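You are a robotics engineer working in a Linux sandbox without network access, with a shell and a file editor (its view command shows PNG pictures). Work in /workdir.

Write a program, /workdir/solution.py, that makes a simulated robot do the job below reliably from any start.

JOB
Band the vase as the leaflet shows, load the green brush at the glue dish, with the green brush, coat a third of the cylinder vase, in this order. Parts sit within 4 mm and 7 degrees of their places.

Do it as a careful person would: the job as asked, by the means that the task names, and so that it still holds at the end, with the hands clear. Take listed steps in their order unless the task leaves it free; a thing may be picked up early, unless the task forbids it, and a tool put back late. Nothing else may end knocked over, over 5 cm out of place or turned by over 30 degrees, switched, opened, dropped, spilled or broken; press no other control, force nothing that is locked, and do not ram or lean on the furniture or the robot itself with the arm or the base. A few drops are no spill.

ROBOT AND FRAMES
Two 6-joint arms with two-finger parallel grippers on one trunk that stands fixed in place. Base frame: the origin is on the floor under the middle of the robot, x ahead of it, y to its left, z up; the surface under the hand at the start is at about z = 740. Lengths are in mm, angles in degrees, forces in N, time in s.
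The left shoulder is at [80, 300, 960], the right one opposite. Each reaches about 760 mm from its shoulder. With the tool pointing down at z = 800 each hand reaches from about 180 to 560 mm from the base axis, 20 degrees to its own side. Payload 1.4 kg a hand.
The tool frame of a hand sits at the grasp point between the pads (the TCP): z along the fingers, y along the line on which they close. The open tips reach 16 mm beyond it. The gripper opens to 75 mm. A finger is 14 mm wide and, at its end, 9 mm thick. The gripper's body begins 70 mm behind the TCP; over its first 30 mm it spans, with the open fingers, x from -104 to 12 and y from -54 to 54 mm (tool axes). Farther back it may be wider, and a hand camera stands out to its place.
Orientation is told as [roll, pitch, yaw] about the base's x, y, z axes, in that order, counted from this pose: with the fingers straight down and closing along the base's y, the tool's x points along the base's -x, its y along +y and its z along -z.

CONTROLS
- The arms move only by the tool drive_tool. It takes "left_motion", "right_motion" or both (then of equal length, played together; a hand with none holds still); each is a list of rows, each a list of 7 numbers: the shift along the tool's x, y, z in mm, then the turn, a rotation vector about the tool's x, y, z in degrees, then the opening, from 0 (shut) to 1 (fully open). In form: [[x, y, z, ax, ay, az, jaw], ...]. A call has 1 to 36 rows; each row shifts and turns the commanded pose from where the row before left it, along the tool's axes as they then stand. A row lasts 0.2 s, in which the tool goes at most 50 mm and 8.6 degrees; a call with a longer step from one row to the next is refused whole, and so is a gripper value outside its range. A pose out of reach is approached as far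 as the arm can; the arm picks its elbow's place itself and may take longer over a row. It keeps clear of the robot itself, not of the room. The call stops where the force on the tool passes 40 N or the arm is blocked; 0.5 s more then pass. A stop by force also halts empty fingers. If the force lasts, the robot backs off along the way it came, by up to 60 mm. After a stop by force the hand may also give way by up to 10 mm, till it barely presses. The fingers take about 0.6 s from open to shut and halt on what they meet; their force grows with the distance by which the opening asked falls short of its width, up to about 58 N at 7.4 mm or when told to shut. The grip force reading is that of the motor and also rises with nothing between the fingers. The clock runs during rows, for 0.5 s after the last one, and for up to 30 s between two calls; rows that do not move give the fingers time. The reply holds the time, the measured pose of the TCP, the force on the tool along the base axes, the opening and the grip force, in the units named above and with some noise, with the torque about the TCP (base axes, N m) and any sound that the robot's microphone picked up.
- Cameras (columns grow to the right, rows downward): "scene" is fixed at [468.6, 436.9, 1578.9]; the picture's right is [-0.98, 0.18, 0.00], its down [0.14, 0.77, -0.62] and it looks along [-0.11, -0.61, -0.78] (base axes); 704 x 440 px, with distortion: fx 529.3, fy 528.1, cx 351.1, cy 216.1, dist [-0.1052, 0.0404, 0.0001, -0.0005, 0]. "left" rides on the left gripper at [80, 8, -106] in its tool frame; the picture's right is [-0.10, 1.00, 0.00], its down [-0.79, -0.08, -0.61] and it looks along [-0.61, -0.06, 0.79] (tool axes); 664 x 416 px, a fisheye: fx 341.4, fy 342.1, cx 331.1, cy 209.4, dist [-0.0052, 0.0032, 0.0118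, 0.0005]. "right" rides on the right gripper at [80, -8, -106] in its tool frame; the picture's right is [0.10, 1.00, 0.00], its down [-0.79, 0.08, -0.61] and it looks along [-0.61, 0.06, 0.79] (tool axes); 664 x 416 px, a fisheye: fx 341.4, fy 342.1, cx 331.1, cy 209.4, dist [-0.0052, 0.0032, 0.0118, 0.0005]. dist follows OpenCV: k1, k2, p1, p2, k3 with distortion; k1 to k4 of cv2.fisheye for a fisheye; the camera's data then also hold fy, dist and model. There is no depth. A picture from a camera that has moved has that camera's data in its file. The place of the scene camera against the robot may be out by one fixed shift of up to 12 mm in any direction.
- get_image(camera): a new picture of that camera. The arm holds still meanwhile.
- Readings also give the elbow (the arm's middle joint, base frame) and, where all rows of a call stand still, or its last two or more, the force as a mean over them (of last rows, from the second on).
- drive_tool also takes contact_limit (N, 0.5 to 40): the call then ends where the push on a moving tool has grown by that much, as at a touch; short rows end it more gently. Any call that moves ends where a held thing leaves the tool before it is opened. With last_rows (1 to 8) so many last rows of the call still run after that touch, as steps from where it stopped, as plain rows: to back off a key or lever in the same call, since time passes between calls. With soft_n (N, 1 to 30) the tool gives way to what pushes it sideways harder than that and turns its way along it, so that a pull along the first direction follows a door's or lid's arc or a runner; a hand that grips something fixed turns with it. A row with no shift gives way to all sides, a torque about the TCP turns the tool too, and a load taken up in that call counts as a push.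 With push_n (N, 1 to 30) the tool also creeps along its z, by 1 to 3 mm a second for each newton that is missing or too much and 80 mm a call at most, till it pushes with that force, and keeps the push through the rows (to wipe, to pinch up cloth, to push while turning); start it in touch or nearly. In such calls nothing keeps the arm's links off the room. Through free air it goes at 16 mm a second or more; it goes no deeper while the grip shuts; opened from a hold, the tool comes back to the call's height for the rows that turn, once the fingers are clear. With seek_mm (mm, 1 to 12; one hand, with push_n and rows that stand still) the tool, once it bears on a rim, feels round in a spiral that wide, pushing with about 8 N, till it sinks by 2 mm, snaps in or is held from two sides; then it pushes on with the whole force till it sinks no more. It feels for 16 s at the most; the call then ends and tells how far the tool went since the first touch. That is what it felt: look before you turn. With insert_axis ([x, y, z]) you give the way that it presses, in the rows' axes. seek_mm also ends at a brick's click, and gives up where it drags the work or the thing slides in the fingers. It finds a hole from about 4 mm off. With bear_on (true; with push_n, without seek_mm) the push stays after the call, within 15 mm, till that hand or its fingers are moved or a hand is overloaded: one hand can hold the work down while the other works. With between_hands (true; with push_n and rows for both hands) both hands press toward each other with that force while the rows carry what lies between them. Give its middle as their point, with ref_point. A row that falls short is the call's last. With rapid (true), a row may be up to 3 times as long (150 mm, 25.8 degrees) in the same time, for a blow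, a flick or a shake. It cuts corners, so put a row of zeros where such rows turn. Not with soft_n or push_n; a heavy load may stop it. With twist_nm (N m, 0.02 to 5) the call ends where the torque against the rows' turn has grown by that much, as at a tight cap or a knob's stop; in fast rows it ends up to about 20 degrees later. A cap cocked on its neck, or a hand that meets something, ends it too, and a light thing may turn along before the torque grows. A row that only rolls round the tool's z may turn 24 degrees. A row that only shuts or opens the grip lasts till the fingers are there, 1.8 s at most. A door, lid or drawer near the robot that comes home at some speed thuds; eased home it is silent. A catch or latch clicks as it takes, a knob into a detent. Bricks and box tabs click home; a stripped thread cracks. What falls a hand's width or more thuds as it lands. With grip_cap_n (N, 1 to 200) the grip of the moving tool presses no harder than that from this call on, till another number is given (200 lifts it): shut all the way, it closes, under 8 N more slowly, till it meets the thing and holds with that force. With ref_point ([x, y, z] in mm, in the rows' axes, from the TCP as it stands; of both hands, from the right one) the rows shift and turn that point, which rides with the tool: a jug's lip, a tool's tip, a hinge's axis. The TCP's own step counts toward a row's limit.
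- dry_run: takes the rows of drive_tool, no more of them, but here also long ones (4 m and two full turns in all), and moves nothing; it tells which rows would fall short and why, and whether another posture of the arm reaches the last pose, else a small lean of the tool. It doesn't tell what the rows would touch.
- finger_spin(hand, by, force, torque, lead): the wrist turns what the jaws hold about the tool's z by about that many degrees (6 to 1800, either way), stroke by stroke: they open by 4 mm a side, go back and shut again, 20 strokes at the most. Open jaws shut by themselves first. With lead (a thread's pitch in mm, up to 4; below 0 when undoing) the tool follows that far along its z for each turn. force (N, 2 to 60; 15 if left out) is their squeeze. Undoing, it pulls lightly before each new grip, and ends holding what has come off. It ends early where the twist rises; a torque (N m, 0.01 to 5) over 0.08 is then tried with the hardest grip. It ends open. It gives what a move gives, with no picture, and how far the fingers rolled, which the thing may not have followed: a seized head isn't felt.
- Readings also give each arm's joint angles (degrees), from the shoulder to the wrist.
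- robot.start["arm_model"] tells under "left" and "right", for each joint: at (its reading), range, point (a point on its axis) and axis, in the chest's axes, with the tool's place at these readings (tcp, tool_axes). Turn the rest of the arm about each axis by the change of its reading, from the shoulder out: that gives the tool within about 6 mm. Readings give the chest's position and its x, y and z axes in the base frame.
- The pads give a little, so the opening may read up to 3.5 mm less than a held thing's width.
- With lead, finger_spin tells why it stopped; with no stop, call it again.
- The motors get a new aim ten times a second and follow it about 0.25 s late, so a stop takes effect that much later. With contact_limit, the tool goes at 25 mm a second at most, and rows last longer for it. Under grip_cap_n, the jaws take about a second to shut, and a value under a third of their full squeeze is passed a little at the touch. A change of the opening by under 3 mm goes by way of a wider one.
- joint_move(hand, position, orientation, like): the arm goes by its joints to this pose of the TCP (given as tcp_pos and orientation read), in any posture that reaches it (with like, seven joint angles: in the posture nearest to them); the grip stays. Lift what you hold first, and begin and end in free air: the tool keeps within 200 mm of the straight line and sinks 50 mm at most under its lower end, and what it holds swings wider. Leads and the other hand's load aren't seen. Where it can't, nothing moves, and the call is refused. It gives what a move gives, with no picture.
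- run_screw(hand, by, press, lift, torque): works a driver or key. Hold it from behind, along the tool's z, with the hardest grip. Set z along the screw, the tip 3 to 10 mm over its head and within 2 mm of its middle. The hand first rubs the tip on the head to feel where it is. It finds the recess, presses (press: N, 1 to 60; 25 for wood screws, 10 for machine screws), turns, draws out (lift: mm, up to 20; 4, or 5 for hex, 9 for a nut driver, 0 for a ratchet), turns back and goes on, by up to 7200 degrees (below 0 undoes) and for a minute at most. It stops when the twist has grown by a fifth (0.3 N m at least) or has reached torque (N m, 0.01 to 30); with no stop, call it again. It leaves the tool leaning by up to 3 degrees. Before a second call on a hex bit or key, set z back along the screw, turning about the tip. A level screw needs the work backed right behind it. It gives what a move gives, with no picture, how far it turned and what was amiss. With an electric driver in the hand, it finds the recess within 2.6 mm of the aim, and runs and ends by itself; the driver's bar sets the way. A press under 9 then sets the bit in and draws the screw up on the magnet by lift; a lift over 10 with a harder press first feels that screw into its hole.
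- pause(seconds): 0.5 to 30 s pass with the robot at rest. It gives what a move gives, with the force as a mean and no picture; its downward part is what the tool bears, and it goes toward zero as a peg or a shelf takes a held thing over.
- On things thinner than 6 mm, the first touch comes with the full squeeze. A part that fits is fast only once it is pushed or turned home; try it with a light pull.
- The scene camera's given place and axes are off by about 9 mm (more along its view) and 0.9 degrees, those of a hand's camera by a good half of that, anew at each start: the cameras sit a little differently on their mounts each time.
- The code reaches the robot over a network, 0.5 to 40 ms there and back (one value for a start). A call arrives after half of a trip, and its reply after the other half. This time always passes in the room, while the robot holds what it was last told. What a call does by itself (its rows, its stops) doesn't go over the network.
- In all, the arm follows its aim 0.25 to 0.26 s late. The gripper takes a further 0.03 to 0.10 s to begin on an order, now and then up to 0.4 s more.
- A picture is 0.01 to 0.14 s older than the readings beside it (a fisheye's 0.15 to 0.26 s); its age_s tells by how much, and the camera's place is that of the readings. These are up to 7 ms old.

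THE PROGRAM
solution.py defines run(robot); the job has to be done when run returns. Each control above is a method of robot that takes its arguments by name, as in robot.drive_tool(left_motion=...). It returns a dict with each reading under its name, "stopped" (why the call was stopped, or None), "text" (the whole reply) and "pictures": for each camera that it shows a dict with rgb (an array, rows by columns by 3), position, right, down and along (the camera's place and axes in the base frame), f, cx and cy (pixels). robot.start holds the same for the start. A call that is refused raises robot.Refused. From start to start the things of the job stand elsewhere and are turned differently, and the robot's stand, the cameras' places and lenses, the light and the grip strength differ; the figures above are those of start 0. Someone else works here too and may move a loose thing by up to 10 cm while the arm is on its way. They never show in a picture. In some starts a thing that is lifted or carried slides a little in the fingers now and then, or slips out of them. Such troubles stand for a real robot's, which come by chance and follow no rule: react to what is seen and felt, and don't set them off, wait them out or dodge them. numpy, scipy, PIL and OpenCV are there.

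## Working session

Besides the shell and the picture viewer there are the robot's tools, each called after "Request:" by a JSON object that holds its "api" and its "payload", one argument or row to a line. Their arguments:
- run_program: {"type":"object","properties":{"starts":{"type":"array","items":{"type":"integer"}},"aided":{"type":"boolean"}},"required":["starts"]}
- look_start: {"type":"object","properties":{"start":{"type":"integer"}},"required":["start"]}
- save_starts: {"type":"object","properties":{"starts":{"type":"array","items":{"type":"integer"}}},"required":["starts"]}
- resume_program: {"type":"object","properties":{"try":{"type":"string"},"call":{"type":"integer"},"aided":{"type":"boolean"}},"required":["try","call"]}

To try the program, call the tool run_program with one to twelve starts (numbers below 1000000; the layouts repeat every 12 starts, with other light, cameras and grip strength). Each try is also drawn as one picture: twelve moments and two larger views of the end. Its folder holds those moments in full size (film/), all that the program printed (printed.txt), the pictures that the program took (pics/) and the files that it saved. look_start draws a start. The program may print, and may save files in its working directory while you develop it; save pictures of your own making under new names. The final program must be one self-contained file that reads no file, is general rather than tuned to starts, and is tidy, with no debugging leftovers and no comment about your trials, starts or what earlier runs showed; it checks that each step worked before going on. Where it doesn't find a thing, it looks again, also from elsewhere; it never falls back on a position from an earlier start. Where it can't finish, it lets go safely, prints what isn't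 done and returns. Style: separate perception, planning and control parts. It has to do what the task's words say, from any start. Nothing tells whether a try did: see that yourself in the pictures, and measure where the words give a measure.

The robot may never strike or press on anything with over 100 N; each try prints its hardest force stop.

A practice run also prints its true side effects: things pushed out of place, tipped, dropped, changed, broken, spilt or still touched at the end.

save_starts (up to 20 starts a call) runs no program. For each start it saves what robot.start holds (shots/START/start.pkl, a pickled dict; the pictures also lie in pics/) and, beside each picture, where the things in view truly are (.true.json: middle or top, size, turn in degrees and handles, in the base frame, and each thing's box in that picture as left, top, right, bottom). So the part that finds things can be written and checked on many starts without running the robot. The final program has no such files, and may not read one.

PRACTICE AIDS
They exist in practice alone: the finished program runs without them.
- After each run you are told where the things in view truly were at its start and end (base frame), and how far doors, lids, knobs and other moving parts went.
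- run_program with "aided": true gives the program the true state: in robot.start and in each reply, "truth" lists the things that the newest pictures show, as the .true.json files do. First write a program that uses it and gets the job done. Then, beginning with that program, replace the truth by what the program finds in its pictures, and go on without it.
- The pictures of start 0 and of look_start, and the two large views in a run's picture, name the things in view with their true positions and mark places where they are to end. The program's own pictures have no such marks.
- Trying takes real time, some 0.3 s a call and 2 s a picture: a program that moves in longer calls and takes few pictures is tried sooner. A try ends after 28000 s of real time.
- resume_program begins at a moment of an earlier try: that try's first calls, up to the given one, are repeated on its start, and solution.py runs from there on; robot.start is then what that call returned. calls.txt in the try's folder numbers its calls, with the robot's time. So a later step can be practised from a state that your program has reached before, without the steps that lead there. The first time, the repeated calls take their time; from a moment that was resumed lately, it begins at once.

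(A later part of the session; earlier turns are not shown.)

View /tmp/a.png

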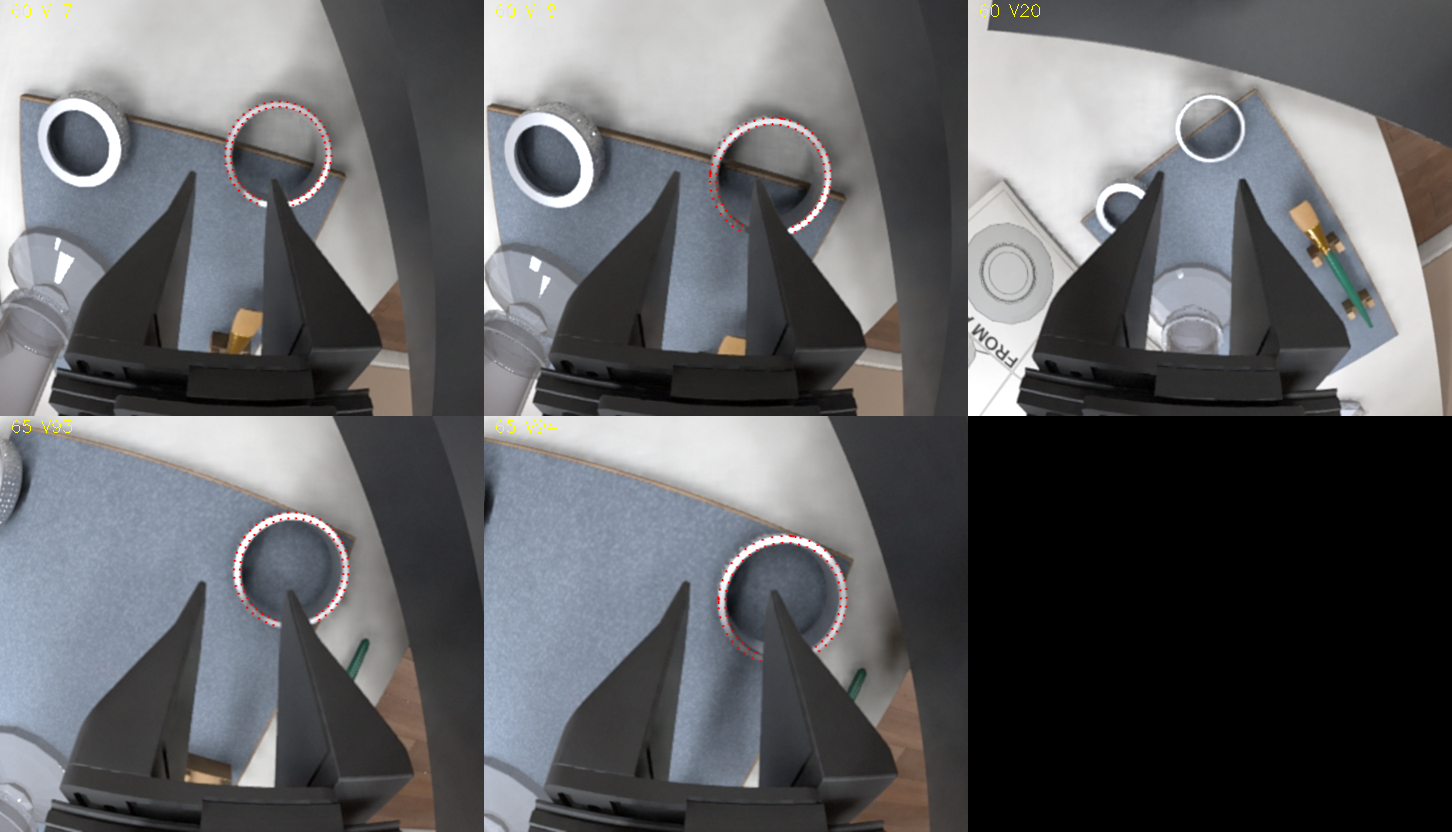

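```bash
cd /workdir; wc -l src/*; cat src/00_head.py src/10_geometry.py src/12_solids.py src/20_body.py
```

```text
    17 src/00_head.py
   105 src/10_geometry.py
    28 src/12_solids.py
   153 src/20_body.py
   260 src/30_view.py
   258 src/35_shapes.py
   162 src/36_search.py
   137 src/40_calibration.py
   200 src/45_scene.py
   110 src/50_room.py
    45 src/52_plans.py
   144 src/54_grasps.py
   171 src/56_brushwork.py
   153 src/60_control.py
   156 src/65_hands.py
   194 src/70_assembly.py
   201 src/80_coating.py
    97 src/90_run.py
  2591 total
"""Band the vase as the leaflet shows, load the green brush with glue and coat a third of the vase.

Parts of this file: geometry, the robot's body, perception, planning, control, and the job.
Lengths are in mm and angles in degrees; a pose is a 4 x 4 matrix in the base frame.
"""
import contextlib
import copy
import itertools
import math
from dataclasses import dataclass, field, replace
from typing import Callable

import cv2
import numpy as np
from scipy.ndimage import maximum_filter
from scipy.spatial.transform import Rotation


# ======================================================================================
# Geometry
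# ======================================================================================

X, Y, Z = np.eye(3)
RAD = math.pi / 180


def unit(v):
    v = np.asarray(v, float)
    return v / np.maximum(np.linalg.norm(v, axis=-1, keepdims=True), 1e-9)


def dot(a, b):
    return np.einsum("...k,...k", a, b)


def length(v):
    return float(np.linalg.norm(v))


def turn(vector):
    """Rotation matrix of a rotation vector."""
    return cv2.Rodrigues(np.asarray(vector, float) * RAD)[0]


def turn_vector(rotation):
    return Rotation.from_matrix(rotation).as_rotvec(degrees=True)


def turn_between(a, b):
    """Rotation vector of the shortest turn that takes direction a to direction b."""
    return unit(np.cross(a, b)) * angle_between(a, b)


def angle_between(a, b):
    return math.degrees(math.atan2(length(np.cross(a, b)), float(np.dot(a, b))))


def heading(v):
    return math.degrees(math.atan2(v[1], v[0]))


def direction(yaw):
    return np.array([math.cos(yaw * RAD), math.sin(yaw * RAD), 0.0])


def wrap(angle):
    return (angle + 180) % 360 - 180


def pose(rotation=np.eye(3), position=(0, 0, 0)):
    matrix = np.eye(4)
    matrix[:3, :3] = rotation
    matrix[:3, 3] = position
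    return matrix


def flat_pose(x, y, z, yaw=0.0):
    return pose(turn(yaw * Z), (x, y, z))


def inverse(frame):
    return pose(frame[:3, :3].T, -frame[:3, :3].T @ frame[:3, 3])


def carry(frame, points):
    """Points given in a frame, in the frame's parent."""
    return np.asarray(points, float) @ frame[:3, :3].T + frame[:3, 3]


def local(frame, points):
    """Points given in a frame's parent, in the frame."""
    return (np.asarray(points, float) - frame[:3, 3]) @ frame[:3, :3]


def shifted(frame, shift):
    return pose(frame[:3, :3], frame[:3, 3] + shift)


def nudged(frame, step):
    """A frame shifted by step[:3] and turned about its own origin by step[3:], in parent axes."""
    return pose(turn(step[3:]) @ frame[:3, :3], frame[:3, 3] + step[:3])


def difference(frame, origin):
    """The step that nudges origin to frame."""
    return np.r_[frame[:3, 3] - origin[:3, 3], turn_vector(frame[:3, :3] @ origin[:3, :3].T)]


def transport(source, target):
    """Matrix that restates a small rigid step about one point as a step about another."""
    matrix = np.eye(6)
    matrix[:3, 3:] = np.cross(np.eye(3), np.asarray(target) - source).T * RAD
    return matrix


def blend(a, b, share):
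    return nudged(a, difference(b, a) * share)


def tilt_of(frame):
    return angle_between(frame[:3, 2], Z)

@dataclass
class Solid:
    """A box, or a cylinder about z with the radius half[0], centred on its frame."""
    frame: np.ndarray
    half: np.ndarray
    round: bool = False
    opaque: bool = True

    def distance(self, points):
        p = np.abs(local(self.frame, points))
        if self.round:
            p = np.stack([np.hypot(p[..., 0], p[..., 1]), np.zeros(p.shape[:-1]), p[..., 2]], -1)
        beyond = p - self.half
        outside = np.maximum(beyond, 0)
        return np.sqrt(dot(outside, outside)) + np.minimum(beyond.max(-1), 0)

    def at(self, frame):
        return replace(self, frame=frame @ self.frame)


def block(low, high):
    return Solid(pose(position=np.add(low, high) / 2), np.subtract(high, low) / 2)


def drum(radius, bottom, top):
    return Solid(pose(position=(bottom + top) / 2 * Z), np.array([radius, radius, (top - bottom) / 2]), True)



# ======================================================================================
# The robot's body
# ======================================================================================

HANDS = ("left", "right")
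SIDE = {"left": 1, "right": -1}
OTHER = {"left": "right", "right": "left"}
FULL_OPENING = 75.0
FINGERS_DOWN = np.diag([-1.0, 1.0, -1.0])

UPPER_ARM, FOREARM, WRIST_LINK = 264.0, np.array([-60.0, 0.0, 245.0]), 73.8
WRIST_TO_TCP = np.array([44.2, 0.0, 166.5])
JOINT_AXES = np.array([Z, Y, Y, Y, X, Z])
JOINT_SKEWS = np.cross(np.eye(3), JOINT_AXES[:, None])
JOINT_ZERO = np.array([0, 0, 0, 0, 90.0, 0])
JOINT_LOW = np.array([-145.0, -85.0, 22.0, -85.0, 6.0, -115.0])
JOINT_HIGH = np.array([145.0, 115.0, 170.0, 86.0, 174.0, 115.0])
LINK_MASSES = np.array([0.0, 1.0, 0.9, 0.45, 0.35, 0.55])
LINK_CENTRES = np.array([(0, 0, 0, 1), (0, 0, 132, 1), (-50, 0, 130, 1), (20, 0, 50, 1), (0, 0, 30, 1), (0, 0, 70, 1)], float)


def tool_rotation(yaw, tilt=0.0, lean=0.0):
    """Fingers down with the camera behind them as seen along `yaw`, then tilted that way and leant to its left."""
    return turn(yaw * Z) @ turn(-tilt * Y) @ turn(lean * X) @ FINGERS_DOWN


def read_pose(reply, hand):
    rotation = Rotation.from_euler("xyz", reply[hand + "_orientation"], degrees=True).as_matrix()
    return pose(rotation @ FINGERS_DOWN, reply[hand + "_tcp_pos"])


def link_frames(hand, joints):
    """Frames of the six joints and of the tool, for one posture or an array of them.

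    Both arms count their angles as the right one does."""
    angles = (np.asarray(joints) - JOINT_ZERO)[..., None, None] * RAD
    frames = np.zeros(angles.shape[:-3] + (7, 4, 4)) + np.eye(4)
    frames[..., :6, :3, :3] += np.sin(angles) * JOINT_SKEWS + (1 - np.cos(angles)) * (JOINT_SKEWS @ JOINT_SKEWS)
    frames[..., :3, 3] = [(60, 300 * SIDE[hand], 960), 20 * X, UPPER_ARM * Z, FOREARM, WRIST_LINK * Z, 0 * Z, WRIST_TO_TCP]
    for link in range(1, 7):
        frames[..., link, :, :] = frames[..., link - 1, :, :] @ frames[..., link, :, :]
    return frames


def tool_pose(hand, joints):
    return link_frames(hand, joints)[..., 6, :, :]


def solve_joints(hand, tool, slack=0.0):
    """Joint angles that give a tool pose, or None where it is out of reach."""
    wrist = carry(tool, -WRIST_TO_TCP) - (60, 300 * SIDE[hand], 960)
    swing = heading(wrist)
    rotation = turn(-swing * Z) @ tool[:3, :3]
    pitch = math.atan2(rotation[0, 2], rotation[2, 2]) % (2 * math.pi)
    out = math.hypot(wrist[0], wrist[1]) - 20 - WRIST_LINK * math.sin(pitch)
    up = wrist[2] - WRIST_LINK * math.cos(pitch)
    fore = math.hypot(FOREARM[0], FOREARM[2])
    cosine = (out ** 2 + up ** 2 - UPPER_ARM ** 2 - fore ** 2) / (2 * UPPER_ARM * fore)
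    if abs(cosine) > 1:
        return None
    bend = math.acos(cosine)
    shoulder = math.atan2(out, up) - math.atan2(fore * math.sin(bend), UPPER_ARM + fore * cosine)
    elbow = bend + math.atan2(-FOREARM[0], FOREARM[2])
    sideways = math.asin(min(max(-rotation[1, 2], -1), 1))
    roll = math.atan2(rotation[1, 0], rotation[1, 1])
    joints = np.r_[swing, np.degrees([shoulder, elbow, pitch - shoulder - elbow, sideways, roll])] + JOINT_ZERO
    return joints if np.all(joints >= JOINT_LOW - slack) and np.all(joints <= JOINT_HIGH + slack) else None


def joint_jacobian(frames, point):
    """Step of a frame at `point` on the tool per degree of each joint."""
    axes = np.einsum("jab,jb->ja", frames[:6, :3, :3], JOINT_AXES)
    return np.r_[np.cross(axes, point - frames[:6, :3, 3]).T * RAD, axes.T]


def gravity_torques(frames):
    """The arm's own weight on each joint, in N m."""
    axes = np.einsum("...jab,jb->...ja", frames[..., :6, :3, :3], JOINT_AXES)
    centres = np.einsum("...jab,jb->...ja", frames[..., :6, :3, :], LINK_CENTRES)
    moments = np.cumsum((centres * LINK_MASSES[:, None])[..., ::-1, :], axis=-2)[..., ::-1, :]
    levers = moments - frames[..., :6, :3, 3] * np.cumsum(LINK_MASSES[::-1])[::-1, None]
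    return -9.81e-3 * (axes[..., 0] * levers[..., 1] - axes[..., 1] * levers[..., 0])


def nominal_mount(hand):
    """The hand camera's pose in the tool frame."""
    side = SIDE[hand]
    axes = [[-0.0974 * side, 0.9952, 0], [-0.7871, -0.0769 * side, -0.612], [-0.6091, -0.0597 * side, 0.7908]]
    left, _, right = np.linalg.svd(np.transpose(axes))
    return pose(left @ right, (79.5, 7.75 * side, -107.1))


def box_points(xs, ys, zs):
    return np.array(list(itertools.product(xs, ys, zs)), float)


def gripper_hulls(hand, opening):
    """Convex pieces that cover the gripper as its own camera sees it, in the tool frame."""
    tip = [(7.5, 0, 15.5), (7.5, 2.2, 14.5), (-4, 0, 15.5), (-16.4, 0, 1.6)]
    waist = [(7.5, 0, -12.7), (7.5, 6.8, -12.7), (-25.5, 0, -12.7)]
    root = [(7.5, 22.5, -50.5), (7.5, 26, -68), (7.5, 0, -68), (-62, 0, -68), (-62, 26, -68)]
    hulls = [(np.array(piece) + opening / 2 * Y) * [1, side, 1] for piece in (tip + waist, waist + root) for side in (-1, 1)]
    bar = box_points((0, 7.5), SIDE[hand] * (opening / 2 + np.linspace(-36, 26, 6)), (-64, -76))
    return hulls + [bar, box_points((-100, 1), np.linspace(-50, 50, 7), (-70.5, -100))]


def ball_row(a, b, count):
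    """Balls (x, y, z, radius) evenly from one to another."""
    return np.linspace(a, b, count)


FINGER_BALLS = np.vstack([ball_row((5, 1.5, 13, 2.5), (-2, 1.5, 13, 2.5), 2), ball_row((4, 2, 5, 3.5), (-10, 2, 5, 3), 3),
                          ball_row((3, 3, -4, 4), (-16, 2, -4, 4), 3), ball_row((3, 4, -14, 5), (-22, 4, -14, 5), 3),
                          ball_row((0, 7, -28, 8), (-28, 7, -28, 8), 3), ball_row((-4, 12, -46, 12), (-42, 12, -46, 12), 3),
                          ball_row((-5, 14, -62, 13), (-70, 14, -62, 13), 4)])
PLATE_BALLS = np.c_[box_points((-90, -61, -32, -3), (-39, -13, 13, 39), [-82]), np.full(16, 16.0)]
HOUSING_BALLS = ball_row((-44, 0, -112, 34), (-44, 0, -166, 34), 3)
ARM_BALLS = {1: ball_row((0, 0, 80, 50), (0, 0, 264, 55), 5),
             2: ball_row((-55, 0, 30, 45), (-60, 0, 245, 40), 6),
             3: np.array([(-35, 0, 35, 36), (-58, 0, 74, 38)], float)}


def finger_balls(opening):
    finger = FINGER_BALLS + [0, opening / 2, 0, 0]
    return np.vstack([finger, finger * [1, -1, 1, 1]])


def palm_balls(hand):
    camera = np.vstack([ball_row((5, 0, -126, 10), (62, 6 * SIDE[hand], -114, 10), 4), (85, 8 * SIDE[hand], -112, 20)])
    return np.vstack([PLATE_BALLS, HOUSING_BALLS, camera])


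def hand_balls(hand, opening):
    """Balls that fill the gripper and its camera, in the tool frame."""
    return np.vstack([finger_balls(opening), palm_balls(hand)])


def carry_balls(frame, balls):
    return np.c_[carry(frame, balls[:, :3]), balls[:, 3]]


def backed_off(tool, distance):
    return tool @ pose(position=-distance * Z)


def body_balls(frames, on_tool):
    """The arm's balls and those on the tool in the base frame, for one posture's frames or an array of them."""
    placed = []
    for link, balls in [*ARM_BALLS.items(), (6, on_tool)]:
        centres = balls[:, :3] @ np.swapaxes(frames[..., link, :3, :3], -1, -2) + frames[..., link, None, :3, 3]
        placed.append(np.concatenate([centres, np.broadcast_to(balls[:, 3:], centres.shape[:-1] + (1,))], axis=-1))
    return np.concatenate(placed, axis=-2)
```

```bash
cd /workdir; cat src/30_view.py src/35_shapes.py
```

```text
# ======================================================================================
# Perception: pictures and outlines
# ======================================================================================

OPPONENT = np.array([[0.33, 0.45, 0.22], [-0.9, 0.0, 0.9], [-0.5, 1.0, -0.5]], np.float32)
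ANY, BRIGHTER, BLUER, GREENER = np.zeros(3), X, Y, Z
PIXEL_SPREAD = 1.0


class View:
    """One picture, with its camera's lens and pose and the gradients that outlines are matched to."""

    def __init__(self, picture):
        left, _, right = np.linalg.svd(np.column_stack([picture["right"], picture["down"], picture["along"]]))
        self.given = pose(left @ right, picture["position"])
        self.pose, self.posture = self.given, None
        self.focal = np.array([picture["f"], picture.get("fy", picture["f"])])
        self.centre = np.array([picture["cx"], picture["cy"]])
        self.lens = np.r_[picture.get("dist", []), np.zeros(5)]
        self.fisheye = picture.get("model") == "fisheye"
        rgb = np.asarray(picture["rgb"], np.float32)
        self.height, self.width = rgb.shape[:2]
        brightness = rgb.min(axis=2)
        low, high = np.percentile(brightness, [86, 98])
        bright = rgb[(brightness >= low) & (brightness <= high)]
        unclipped = bright[bright.max(axis=1) < 252]
        self.white = np.maximum(np.median(unclipped if len(unclipped) > 500 else bright, axis=0), 20)
        self.rgb = cv2.GaussianBlur(rgb / self.white, (0, 0), 0.5)
        self.colour = self.rgb @ OPPONENT.T
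        self.colour[..., 1:] = cv2.GaussianBlur(self.colour[..., 1:], (0, 0), 0.9)
        gain = 1 / (8 * np.sqrt(np.maximum(cv2.blur(self.colour[..., 0], (7, 7)), 0.15)))[..., None]
        self.dx = cv2.Sobel(self.colour, cv2.CV_32F, 1, 0) * gain
        self.dy = cv2.Sobel(self.colour, cv2.CV_32F, 0, 1) * gain
        self.free = np.zeros((self.height, self.width), np.uint8)
        self.free[2:-2, 2:-2] = 1
        self.open_to = np.full((self.height, self.width), 9999, np.float32)

    @property
    def eye(self):
        return self.pose[:3, 3]

    def project(self, points):
        """Pixels of points in the base frame; points out of the lens's field go far outside."""
        p = local(self.pose, points)
        across = np.hypot(p[..., 0], p[..., 1]) + 1e-9
        angle = np.arctan2(across, p[..., 2])
        k = self.lens
        if self.fisheye:
            a = np.minimum(angle, 1.35) ** 2
            plane = p[..., :2] * (angle * (1 + a * (k[0] + a * (k[1] + a * (k[2] + a * k[3])))) / across)[..., None]
        else:
            plane = p[..., :2] * (np.tan(np.minimum(angle, 1.1)) / across)[..., None]
            x, y = plane[..., 0], plane[..., 1]
            r = x * x + y * y
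            skew = np.stack([2 * k[2] * x * y + k[3] * (r + 2 * x * x), k[2] * (r + 2 * y * y) + 2 * k[3] * x * y], -1)
            r = np.minimum(r, 1.0)
            plane = plane * (1 + r * (k[0] + r * (k[1] + r * k[4])))[..., None] + skew
        return plane * self.focal + self.centre

    def rays(self, pixels):
        """Unit directions, in the base frame, in which these pixels look."""
        plane = (np.asarray(pixels, float) - self.centre) / self.focal
        bent = np.linalg.norm(plane, axis=-1) + 1e-9
        true, k = bent, self.lens
        for _ in range(8):
            a = true * true
            true = bent / (1 + a * (k[0] + a * (k[1] + (a * (k[2] + a * k[3]) if self.fisheye else a * k[4]))))
        angle = true if self.fisheye else np.arctan(true)
        ray = np.concatenate([plane * (np.sin(angle) / bent)[..., None], np.cos(angle)[..., None]], -1)
        return ray @ self.pose[:3, :3].T

    def on_level(self, pixels, z):
        rays = self.rays(pixels)
        return self.eye + rays * ((z - self.eye[2]) / np.minimum(rays[..., 2], -1e-3))[..., None]

    def sample(self, image, pixels, smooth=True):
        """Values of an image of this view at pixels of any shape; zero outside of it."""
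        flat = np.asarray(pixels, np.float32).reshape(-1, 2)
        count = len(flat)
        grid = np.zeros((count // 1024 + 1, 1024, 2), np.float32)
        grid.reshape(-1, 2)[:count] = flat
        values = cv2.remap(image, grid, None, cv2.INTER_LINEAR if smooth else cv2.INTER_NEAREST)
        return values.reshape(grid.size // 2, -1)[:count].reshape(np.shape(pixels)[:-1] + image.shape[2:])

    def sees(self, points, pixels=None):
        pixels = self.project(points) if pixels is None else pixels
        offsets = points - self.eye
        return self.sample(self.open_to * self.free, pixels, smooth=False) ** 2 > dot(offsets, offsets)

    def hide(self, points, margin=2):
        """Mark what a convex body covers as not to be looked at."""
        pixels = np.clip(self.project(points), -2000, 2000)
        hull = cv2.convexHull(np.round(pixels).astype(np.int32))
        cv2.fillConvexPoly(self.free, hull, 0)
        cv2.polylines(self.free, [hull], True, 0, 2 * margin + 1)

    def hide_behind_balls(self, balls):
        """Mark what lies behind some balls (x, y, z, radius) as not in sight."""
        seen = local(self.pose, balls[:, :3])
        distances = np.linalg.norm(seen, axis=1)
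        radii = 1.15 * self.focal[0] * balls[:, 3] / (distances if self.fisheye else seen[:, 2]) + 1
        pixels = self.project(balls[:, :3])
        for k in np.argsort(-distances):
            if seen[k, 2] > balls[k, 3]:
                cv2.circle(self.open_to, np.round(pixels[k]).astype(int).tolist(), round(radii[k]), float(distances[k]), -1)

    def hide_behind_boxes(self, boxes):
        """Mark what lies behind some boxes as not in sight."""
        rays = self.rays(np.mgrid[1.5:self.width:4, 1.5:self.height:4].T)
        for box in boxes:
            origin, ways = local(box.frame, self.eye), rays @ box.frame[:3, :3] + 1e-9
            walls = np.array([-box.half - origin, box.half - origin])[:, None, None] / ways
            entering, leaving = walls.min(0).max(-1), walls.max(0).min(-1)
            distances = np.where((entering > 0) & (entering < leaving), entering, 9999).astype(np.float32)
            self.open_to = np.minimum(self.open_to, cv2.resize(distances, self.free.shape[::-1], interpolation=cv2.INTER_NEAREST))

    def edge_strength(self, pixels, normals, change):
        """How much of an edge lies across the normals: of the given change of colour, or of any if that is zero."""
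        dx, dy = self.sample(self.dx, pixels), self.sample(self.dy, pixels)
        nx, ny = normals[..., :1].astype(np.float32), normals[..., 1:].astype(np.float32)
        across, along = dx * nx + dy * ny, dy * nx - dx * ny
        any_change = np.sqrt(dot(across, across)) - 0.7 * np.sqrt(dot(along, along))
        this_change = dot(across, change) - 0.7 * np.abs(dot(along, change))
        strength = np.where(change.any(axis=-1), this_change, any_change)
        return np.maximum(strength, 0) * self.sample(self.free, pixels, smooth=False)


@dataclass
class Outline:
    """Points on a thing's visible edges, in its own frame.

    `change` is how the colour changes toward the side that `outward` points to, and `contrast` is
    the edge strength from which an edge counts as half sure."""
    points: np.ndarray
    tangents: np.ndarray
    outward: np.ndarray
    change: np.ndarray
    contrast: np.ndarray

    @staticmethod
    def of(points, tangents, outward, change=ANY, contrast=0.015, keep=True):
        count = len(points)
        parts = [np.broadcast_to(v, (count, 3)) for v in (points, tangents, outward, change)]
        parts.append(np.broadcast_to(contrast, count))
        return Outline(*(part[np.broadcast_to(keep, count)] for part in parts))

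    @staticmethod
    def line(a, b, count, outward, **style):
        share = (np.arange(count)[:, None] + 0.5) / count
        a, b = np.asarray(a, float), np.asarray(b, float)
        return Outline.of(a + (b - a) * share, unit(b - a), outward, **style)

    @staticmethod
    def join(outlines):
        return Outline(*(np.concatenate(parts) for parts in zip(*(vars(o).values() for o in outlines))))

    def only(self, keep):
        return Outline(*(part[keep] for part in vars(self).values()))

    def at(self, frame):
        rotation = frame[:3, :3].T
        return replace(self, points=carry(frame, self.points), tangents=self.tangents @ rotation, outward=self.outward @ rotation)

    def in_view(self, view, frame):
        """The points' places, their pixels, and the picture's outward normals there."""
        points = carry(frame, self.points)
        pixels = view.project(points)
        along = unit(view.project(points + 0.5 * self.tangents @ frame[:3, :3].T) - pixels)
        normals = np.stack([along[:, 1], -along[:, 0]], axis=1)
        beyond = view.project(points + 0.5 * self.outward @ frame[:3, :3].T) - pixels
        return points, pixels, normals * np.where((beyond * normals).sum(1) < 0, -1, 1)[:, None]


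@dataclass
class Match:
    """A pose fitted to pictures: `support` is the share of the seen outline that met an edge."""
    pose: np.ndarray
    support: float = 0.0
    seen: int = 0
    information: np.ndarray = field(default_factory=lambda: np.zeros((6, 6)))

    def covariance_at(self, point, prior):
        """How uncertain the fit leaves a point of the thing."""
        about = transport(self.pose[:3, 3], point)[:3]
        return about @ np.linalg.solve(np.eye(6) + prior @ self.information / PIXEL_SPREAD ** 2, prior) @ about.T


def edges_near(view, outline, frame, covariance, peaks=5):
    """For each outline point: its pixel shift per step of the frame, and the edges along its normal."""
    points, pixels, normals = outline.in_view(view, frame)
    slope = np.stack([((view.project(points + 0.2 * axis) - pixels) * normals).sum(1) for axis in (X, Y, Z)], 1) / 0.2
    jacobian = np.c_[slope, np.cross(points - frame[:3, 3], slope) * RAD]
    visible = view.sees(points, pixels)
    jacobian, pixels, normals, outline = jacobian[visible], pixels[visible], normals[visible], outline.only(visible)
    if not visible.any():
        return jacobian, np.zeros((0, peaks)), np.zeros((0, peaks))
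    reach = np.clip(2.5 * np.sqrt(np.einsum("ni,ij,nj->n", jacobian, covariance, jacobian)) + 2, 3, 60)
    offsets = np.arange(-math.ceil(reach.max()), math.ceil(reach.max()) + 0.5)
    probes = pixels[:, None] + offsets[:, None] * normals[:, None]
    tangents = normals[:, None, ::-1] * [1, -1]
    profile = sum(view.edge_strength(probes + side * tangents, normals[:, None], outline.change[:, None])
                  for side in (-1, 0, 1)) / 3
    before, here, after = profile[:, :-2], profile[:, 1:-1], profile[:, 2:]
    places = offsets[1:-1] + 0.5 * (before - after) / np.minimum(before - 2 * here + after, -1e-9)
    crest = (here >= before) & (here > after) & (np.abs(offsets[1:-1]) <= reach[:, None])
    sureness = crest * here ** 2 / (here ** 2 + outline.contrast[:, None] ** 2)
    best = np.argsort(-sureness, axis=1)[:, :peaks]
    sureness = np.take_along_axis(sureness, best, 1)
    return jacobian, np.where(sureness > 0, np.take_along_axis(places, best, 1), 0), sureness


def best_step(jacobian, places, sureness, mean, covariance, tries):
    """The step, near `mean`, that lays most outline points on edges. Also gives each point's weight."""
    precision = np.linalg.inv(covariance)
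    draws = np.random.default_rng(0).standard_normal((tries, 6)) @ np.linalg.cholesky(covariance).T
    steps = np.vstack([np.zeros(6), mean, mean + draws])
    spread = float(np.sqrt(np.einsum("ni,ij,nj->n", jacobian, covariance, jacobian).mean()))
    widths = np.geomspace(max(spread / 3, 1.0) if tries else 1.0, 0.6, 7)
    for width, kept in zip(widths, (60, 30, 15, 8, 4, 2, 1)):
        for _ in range(2):
            gaps = places - (steps @ jacobian.T)[..., None]
            votes = sureness * np.exp(-0.5 * np.minimum((gaps / width) ** 2, 40))
            pick = votes.argmax(2)[..., None]
            weights = np.take_along_axis(votes, pick, 2)[..., 0]
            cost = 0.5 * np.einsum("ki,ij,kj->k", steps - mean, precision, steps - mean)
            order = np.argsort(cost - weights.sum(1))[:kept]
            weights, aims = weights[order], places[np.arange(len(places)), pick[order, :, 0]]
            normal = np.einsum("kn,ni,nj->kij", weights / width ** 2, jacobian, jacobian, optimize=True) + precision
            right = (weights * aims / width ** 2) @ jacobian + precision @ mean
            steps = np.linalg.solve(normal, right[..., None])[..., 0]
    return steps[0], weights[0]


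def align(views, shape, guess, spread, tries=300):
    """Fit a shape's pose to the edges in some views.

    shape(eye) gives the Outline as seen from a point in the shape's frame. spread is the guess's
    uncertainty: six standard deviations or their covariance."""
    covariance = np.diag(np.square(spread)) if np.ndim(spread) == 1 else spread
    covariance = covariance + 1e-6 * np.eye(6)
    match = Match(guess)
    for scale, draws in ((1.0, tries), (0.1, tries // 3), (0.0, 0)):
        frame = match.pose
        found = [edges_near(v, shape(local(frame, v.eye)), frame, covariance * scale) for v in views]
        jacobian, places, sureness = (np.concatenate(part) for part in zip(*found))
        if len(jacobian) < 8:
            return Match(guess)
        step, weights = best_step(jacobian, places, sureness, difference(guess, frame), covariance, draws)
        match = Match(nudged(frame, step), float(weights.mean()), len(weights), (jacobian.T * weights) @ jacobian)
    return match



def spread_about(pivot, spread, frame):
    """Covariance of a frame that shifts and turns with these standard deviations in a pivot's frame."""
    about = transport(pivot[:3, 3], frame[:3, 3]) @ np.kron(np.eye(2), pivot[:3, :3])
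    return about @ np.diag(np.square(spread)) @ about.T



# ======================================================================================
# Perception: what the things look like
# ======================================================================================

TABLE_Z = 740.0
BOARD_Z, BOARD_HALF, BOARD_RIM = 748.0, np.array([200.0, 110.0]), 2.2


def finger_shape(hand, opening):
    """The fingers' outline as the hand's camera sees it, in the tool frame."""
    outer = np.array([(7.5, 2.1, 13.4), (7.5, 6.8, -12.7), (7.5, 22.5, -50.5)])
    inner = np.array([(0.1, 0, 15.4), (-4.1, 0, 15.2), (-16.4, 0, 1.6), (-43.1, 0, -39.0)])
    tip = np.array([(7.5, 0.3, 13.7), (7.5, 1.7, 13.7)])
    style = dict(change=BRIGHTER, contrast=0.04)
    lines = []
    for side in (-1, 1):
        for corners, counts, outward in ((outer, (12, 24), side * Y), (inner, (4, 12, 10), -side * Y), (tip, (3,), Z)):
            corners = (corners + opening / 2 * Y) * [1, side, 1]
            lines += [Outline.line(a, b, count, outward, **style) for a, b, count in zip(corners, corners[1:], counts)]
    side = SIDE[hand]
    lines.append(Outline.line((7.5, side * (opening / 2 - 15), -63.9), (7.5, side * (opening / 2 - 30), -63.9), 8, Z, **style))
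    lines.append(Outline.line((0.6, -side, -70.55), (0.6, -13 * side, -70.55), 8, Z, **style))
    outline = Outline.join(lines)
    return lambda eye: outline


def rectangle_sides(half):
    corners = np.c_[np.multiply(half, [[1, 1], [-1, 1], [-1, -1], [1, -1]]), np.zeros(4)]
    return [(a, b, np.cross(unit(b - a), Z)) for a, b in zip(corners, np.roll(corners, -1, axis=0))]


def board_shape(eye):
    """The board's far edges against the table and the near edges of its felt; the frame is on its top."""
    lines = []
    for a, b, outward in rectangle_sides(BOARD_HALF):
        count = int(length(b - a) / 6)
        if (eye - a) @ outward > -0.1 * eye[2]:
            inset = BOARD_RIM * outward
            lines.append(Outline.line(a - inset, b - inset, count, outward, change=-BLUER, contrast=0.015))
        else:
            lines.append(Outline.line(a, b, count, outward, change=unit(BRIGHTER - BLUER), contrast=0.04))
    return Outline.join(lines)


NEAR, FAR, ROUND = (0, 80), (80, 180), (0, 180)


def circle(eye, radius, z, count, arc=ROUND, **style):
    """A circle about z, or the part of it that lies between two angles from the eye's side."""
    turns = (np.arange(count) + 0.5) / count * 360 - 180
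    angles = (heading(eye) + turns[(abs(turns) >= arc[0]) & (abs(turns) <= arc[1])]) * RAD
    outward = np.c_[np.cos(angles), np.sin(angles), np.zeros(len(angles))]
    return Outline.of(radius * outward + z * Z, np.cross(Z, outward), outward, **style)


def flanks(eye, radius, bottom, top, count, **style):
    """The two lines along which the eye grazes a cylinder about z."""
    spread = math.degrees(math.acos(min(radius / max(math.hypot(eye[0], eye[1]), 1e-6), 1)))
    sides = [direction(heading(eye) + sign * spread) for sign in (-1, 1)]
    return Outline.join(Outline.line(radius * side + bottom * Z, radius * side + top * Z, count, side, keep=spread > 45, **style)
                        for side in sides)


def elevation_of(eye, z):
    return math.degrees(math.atan2(eye[2] - z, math.hypot(eye[0], eye[1])))


def band_shape(height, rim, bore):
    def shape(eye):
        above = elevation_of(eye, height)
        return Outline.join([
            flanks(eye, 29.5, 2, height - 2, 4 if above > 25 else 8, contrast=0.025),
            circle(eye, 29.5, 0, 36, NEAR, contrast=0.02, keep=above < 68),
            circle(eye, rim, height, 44, NEAR, change=-BRIGHTER, contrast=0.03, keep=above > 8),
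            circle(eye, rim, height, 44, FAR if above > 0 else NEAR, contrast=0.03),
            circle(eye, bore, height, 44, change=BRIGHTER, contrast=0.03, keep=above > 14)])
    return shape


def vase_shape(eye):
    above = elevation_of(eye, 145)
    glass = dict(change=unit(BRIGHTER + BLUER), contrast=0.02)
    return Outline.join([
        flanks(eye, 25.1, 3, 142, 24, **glass),
        circle(eye, 24.3, 0, 40, NEAR if elevation_of(eye, 0) > 0 else FAR, contrast=0.015),
        circle(eye, 22.0, 8.7, 30, NEAR if elevation_of(eye, 8.7) > 0 else FAR, **glass),
        circle(eye, 25.2, 145, 40, FAR if above > 0 else NEAR, contrast=0.015),
        circle(eye, 24.8, 145, 40, NEAR, change=-BRIGHTER, contrast=0.012, keep=above > 8)])


def pedestal_shape(eye):
    above = elevation_of(eye, 64)
    return Outline.join([
        circle(eye, 51.6, 0, 64, NEAR, contrast=0.015),
        circle(eye, 51.5, 5.9, 64, (80, 125), contrast=0.015),
        flanks(eye, 31.0, 50, 62, 4, contrast=0.015),
        circle(eye, 30.1, 47.7, 30, NEAR, change=BRIGHTER, contrast=0.012),
        circle(eye, 31.2, 64, 44, FAR, contrast=0.015, keep=above > 5),
        circle(eye, 31.2, 64, 44, NEAR, change=-BRIGHTER, contrast=0.012, keep=above > 12),
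        circle(eye, 25.1, 64, 44, FAR, change=BRIGHTER, contrast=0.015, keep=above > 18),
        circle(eye, 26.1, 50.6, 44, (115, 180), change=-BRIGHTER, contrast=0.015, keep=above > 25)])


def lathed(sections):
    """Points on a body along x, from its elliptic sections: x, half width and half thickness."""
    angles = np.arange(20) * 18 * RAD
    return (np.array(sections, float)[:, None] * np.c_[np.ones(20), np.cos(angles), np.sin(angles)]).reshape(-1, 3)


def silhouette(eye, bodies, count):
    """The outline that some convex bodies around the origin show together. Each is given by its points and its style."""
    sight = unit(-eye)
    side = unit(np.cross(sight, X + 1e-3 * Y))

    def flat(points):
        return ((points - eye) @ np.c_[side, np.cross(sight, side)] / ((points - eye) @ sight)[:, None]).astype(np.float32)

    hulls = [points[cv2.convexHull(flat(points), returnPoints=False)[:, 0]] for points, _ in bodies]
    spans = [np.linalg.norm(unit(np.roll(hull, -1, axis=0) - eye) - unit(hull - eye), axis=1) ** 0.7 for hull in hulls]
    spacing, outlines = sum(span.sum() for span in spans) / count, []
    for hull, span, (_, style) in zip(hulls, spans, bodies):
        ends = np.cumsum(span)
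        marks = np.arange(spacing / 2, ends[-1], spacing)
        edge = np.searchsorted(ends, marks)
        along = (np.roll(hull, -1, axis=0) - hull)[edge]
        points = hull[edge] + along * (1 - (ends[edge] - marks) / span[edge])[:, None]
        outward = unit(np.cross(along, points - eye))
        others = [flat(other) for other in hulls if other is not hull]
        clear = [all(cv2.pointPolygonTest(other, point.tolist(), False) < 0 for other in others) for point in flat(points + 0.3 * outward)]
        outlines.append(Outline.of(points, unit(along), outward, keep=np.array(clear, bool), **style))
    return Outline.join(outlines)


HANDLE = lathed([(x, radius, radius) for x, radius in ((-106.2, 0.9), (-104.2, 2.2), (-69, 3.62), (-29, 4.92), (11, 5.58), (43.2, 4.9))])
FERRULE = lathed([(43.2, 4.35, 4.35), (80.3, 9.6, 2.2)])
BRISTLES = lathed([(80.3, 9.6, 2.2), (94, 10.9, 2.2), (106.2, 10.1, 0.8)])
BRUSH_TIP, BRUSH_HALF_WIDTH = 106.0, 10.0


def brush_shape(eye):
    """The brush, with x toward its bristles and z across their flat face."""
    across = unit(np.cross(X, eye))
    collar = 43.2 * X + 4.5 * np.cross(across, X)
    end_on = abs(unit(eye - collar)[0]) > 0.85
    plain = dict(contrast=0.02)
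    green, gold = (plain, plain) if end_on else (dict(change=-GREENER, contrast=0.012), dict(change=BLUER, contrast=0.025))
    return Outline.join([silhouette(eye, [(HANDLE, green), (FERRULE, gold), (BRISTLES, plain)], 130),
                         Outline.line(collar - 2.5 * across, collar + 2.5 * across, 5, X, change=-BLUER, contrast=0.025, keep=not end_on)])


def gripper_shape(hand, opening):
    """The front part of a hand's fingers as another camera sees it, in the tool frame."""
    def shape(eye):
        outline = silhouette(eye, [(hull, dict(change=BRIGHTER, contrast=0.03)) for hull in gripper_hulls(hand, opening)[:4]], 160)
        return outline.only(outline.points[:, 2] > -45)
    return shape


GLUE_HALF, GLUE_CORNER, GLUE_LEVEL = np.array([28.7, 57.7]), 18.4, 9.6
DISH_HALF, DISH_HEIGHT = np.array([32.0, 64.0]), 26.0


def dish_shape(eye):
    """The edge of the glue, which is bluer than the glass around it."""
    style = dict(change=-unit(BLUER + 0.25 * BRIGHTER), contrast=0.012)
    lines = []
    for a, b, outward in rectangle_sides(GLUE_HALF - GLUE_CORNER):
        corner = np.array([direction(heading(outward) + angle) for angle in (12, 34, 56, 78)])
        out = GLUE_CORNER * outward + GLUE_LEVEL * Z
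        lines += [Outline.line(a + out, b + out, round(length(b - a) / 4), outward, **style),
                  Outline.of(b + GLUE_CORNER * corner + GLUE_LEVEL * Z, np.cross(Z, corner), corner, **style)]
    return Outline.join(lines)


LEAFLET_HALF_WIDTH, LEAFLET_LENGTH = 210.0, 297.0
LEAFLET_SHEET = pose(turn(61 * X), (0, 0, 6))


def leaflet_shape(eye):
    """The sheet's edges, its ruled lines and its one large round figure; the frame is under its lower edge."""
    w, h = LEAFLET_HALF_WIDTH, LEAFLET_LENGTH
    lines = [Outline.line((-w, 0, 0), (w, 0, 0), 40, -Y, change=-BRIGHTER, contrast=0.03),
             Outline.line((-w, h, 0), (w, h, 0), 20, Y, change=-BRIGHTER, contrast=0.03),
             Outline.line((-200, 140, 0), (200, 140, 0), 30, Y, contrast=0.015),
             *(Outline.line((x, 8, 0), (x, 265, 0), 20, X, contrast=0.015) for x in (-w, -68, 68, w))]
    figure = circle(X, 51.5, 0, 30, change=BRIGHTER, contrast=0.03)
    return Outline.join([*lines, figure.at(pose(position=(135, 65, 0)))]).at(LEAFLET_SHEET)


@dataclass(eq=False)
class Kind:
    """What is known of a thing beforehand. A round thing's frame is at the middle of its foot, with z up its axis."""
    name: str
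    shape: Callable
    solids: list
    radius: float = 0.0
    height: float = 0.0
    balls: np.ndarray = None
    weight: float = 0.0
    grip_width: float = 0.0

    def middle(self, frame):
        return carry(frame, self.height / 2 * Z)


def ball_ring(radius, z, size, count):
    return np.array([(*(radius * direction(angle) + z * Z), size) for angle in np.arange(count) * 360 / count])


PEDESTAL = Kind("pedestal", pedestal_shape, [drum(52, 0, 11), drum(32, 0, 18), drum(20, 0, 48), drum(31.5, 47, 64)], 52, 64,
                np.vstack([ball_ring(46, 6, 6, 14), ball_ring(22, 55, 9, 8)]), 4.3, 62.0)
VASE = Kind("vase", vase_shape, [drum(25, 0, 145)], 25, 145,
            np.vstack([ball_row((0, 0, 25, 25), (0, 0, 120, 25), 5), ball_ring(18, 7, 7, 8), ball_ring(18, 138, 7, 8)]), 2.0, 49.4)
WIDE_BAND = Kind("wide band", band_shape(20, 29.5, 26.5), [drum(29, 0, 20)], 29, 20, ball_ring(20, 10, 10, 8), 0.3, 55.8)
LIPPED_BAND = Kind("lipped band", band_shape(16, 28.6, 21.5), [drum(29, 0, 16)], 29, 16, ball_ring(21, 8, 8, 8), 0.3, 55.8)
BRUSH = Kind("brush", brush_shape, [block((-106, -5, -5), (60, 5, 5)), block((60, -10, -4), (106, 10, 4))],
             balls=np.vstack([ball_row((-102, 0, 0, 4), (55, 0, 0, 6), 12), ball_row((70, 0, 0, 8), (98, 0, 0, 9), 3)]), weight=0.15)
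DISH = Kind("glue dish", dish_shape, [block((*-DISH_HALF, 0), (*DISH_HALF, DISH_HEIGHT))])
LEAFLET = Kind("leaflet", leaflet_shape, [block((-212, -8, -50), (212, 299, 1)).at(LEAFLET_SHEET), block((-212, 60, 0), (212, 192, 100)),
                                          block((-212, 120, 0), (212, 192, 220))])
BOARD_SOLIDS = [block((*-BOARD_HALF, -8), (*BOARD_HALF, 0)), block((-82, -100, 0), (-68, -60, 24)), block((18, -100, 0), (32, -60, 24))]
BRUSH_ON_RESTS = pose(position=(-12, -80, 23))
KINDS = (LEAFLET, PEDESTAL, VASE, WIDE_BAND, LIPPED_BAND, BRUSH, DISH)
SCREENS = {PEDESTAL: drum(31, 48, 63), WIDE_BAND: drum(30, 0, 20), LIPPED_BAND: drum(30, 0, 16)}


@dataclass
class Seat:
    """Where a part belongs on its base: the heights there at which its foot enters and comes to rest,
    and by how much it may miss the mouth."""
    base: Kind
    mouth: float
    rest: float
    slack: float


SEATS = {VASE: Seat(PEDESTAL, 64, 50, 1.5), WIDE_BAND: Seat(VASE, 145, 14, 0.8), LIPPED_BAND: Seat(VASE, 145, 132, 0.8)}


def shape_among(kinds, places):
    """The outline of some things as one shape, in the first one's frame, less what the others hide of it."""
    to_first = inverse(places[kinds[0]])

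    def shape(eye):
        outlines = []
        for kind in kinds:
            frame = to_first @ places[kind]
            outline = kind.shape(local(frame, eye)).at(frame)
            sights = outline.points[:, None] + unit(eye - outline.points)[:, None] * np.arange(3, 100, 4)[:, None]
            for other in SCREENS.keys() & places.keys() - {kind}:
                clear = SCREENS[other].at(to_first @ places[other]).distance(sights).min(axis=1) > 0
                outline, sights = outline.only(clear), sights[clear]
            outlines.append(outline)
        return Outline.join(outlines)
    return shape
```

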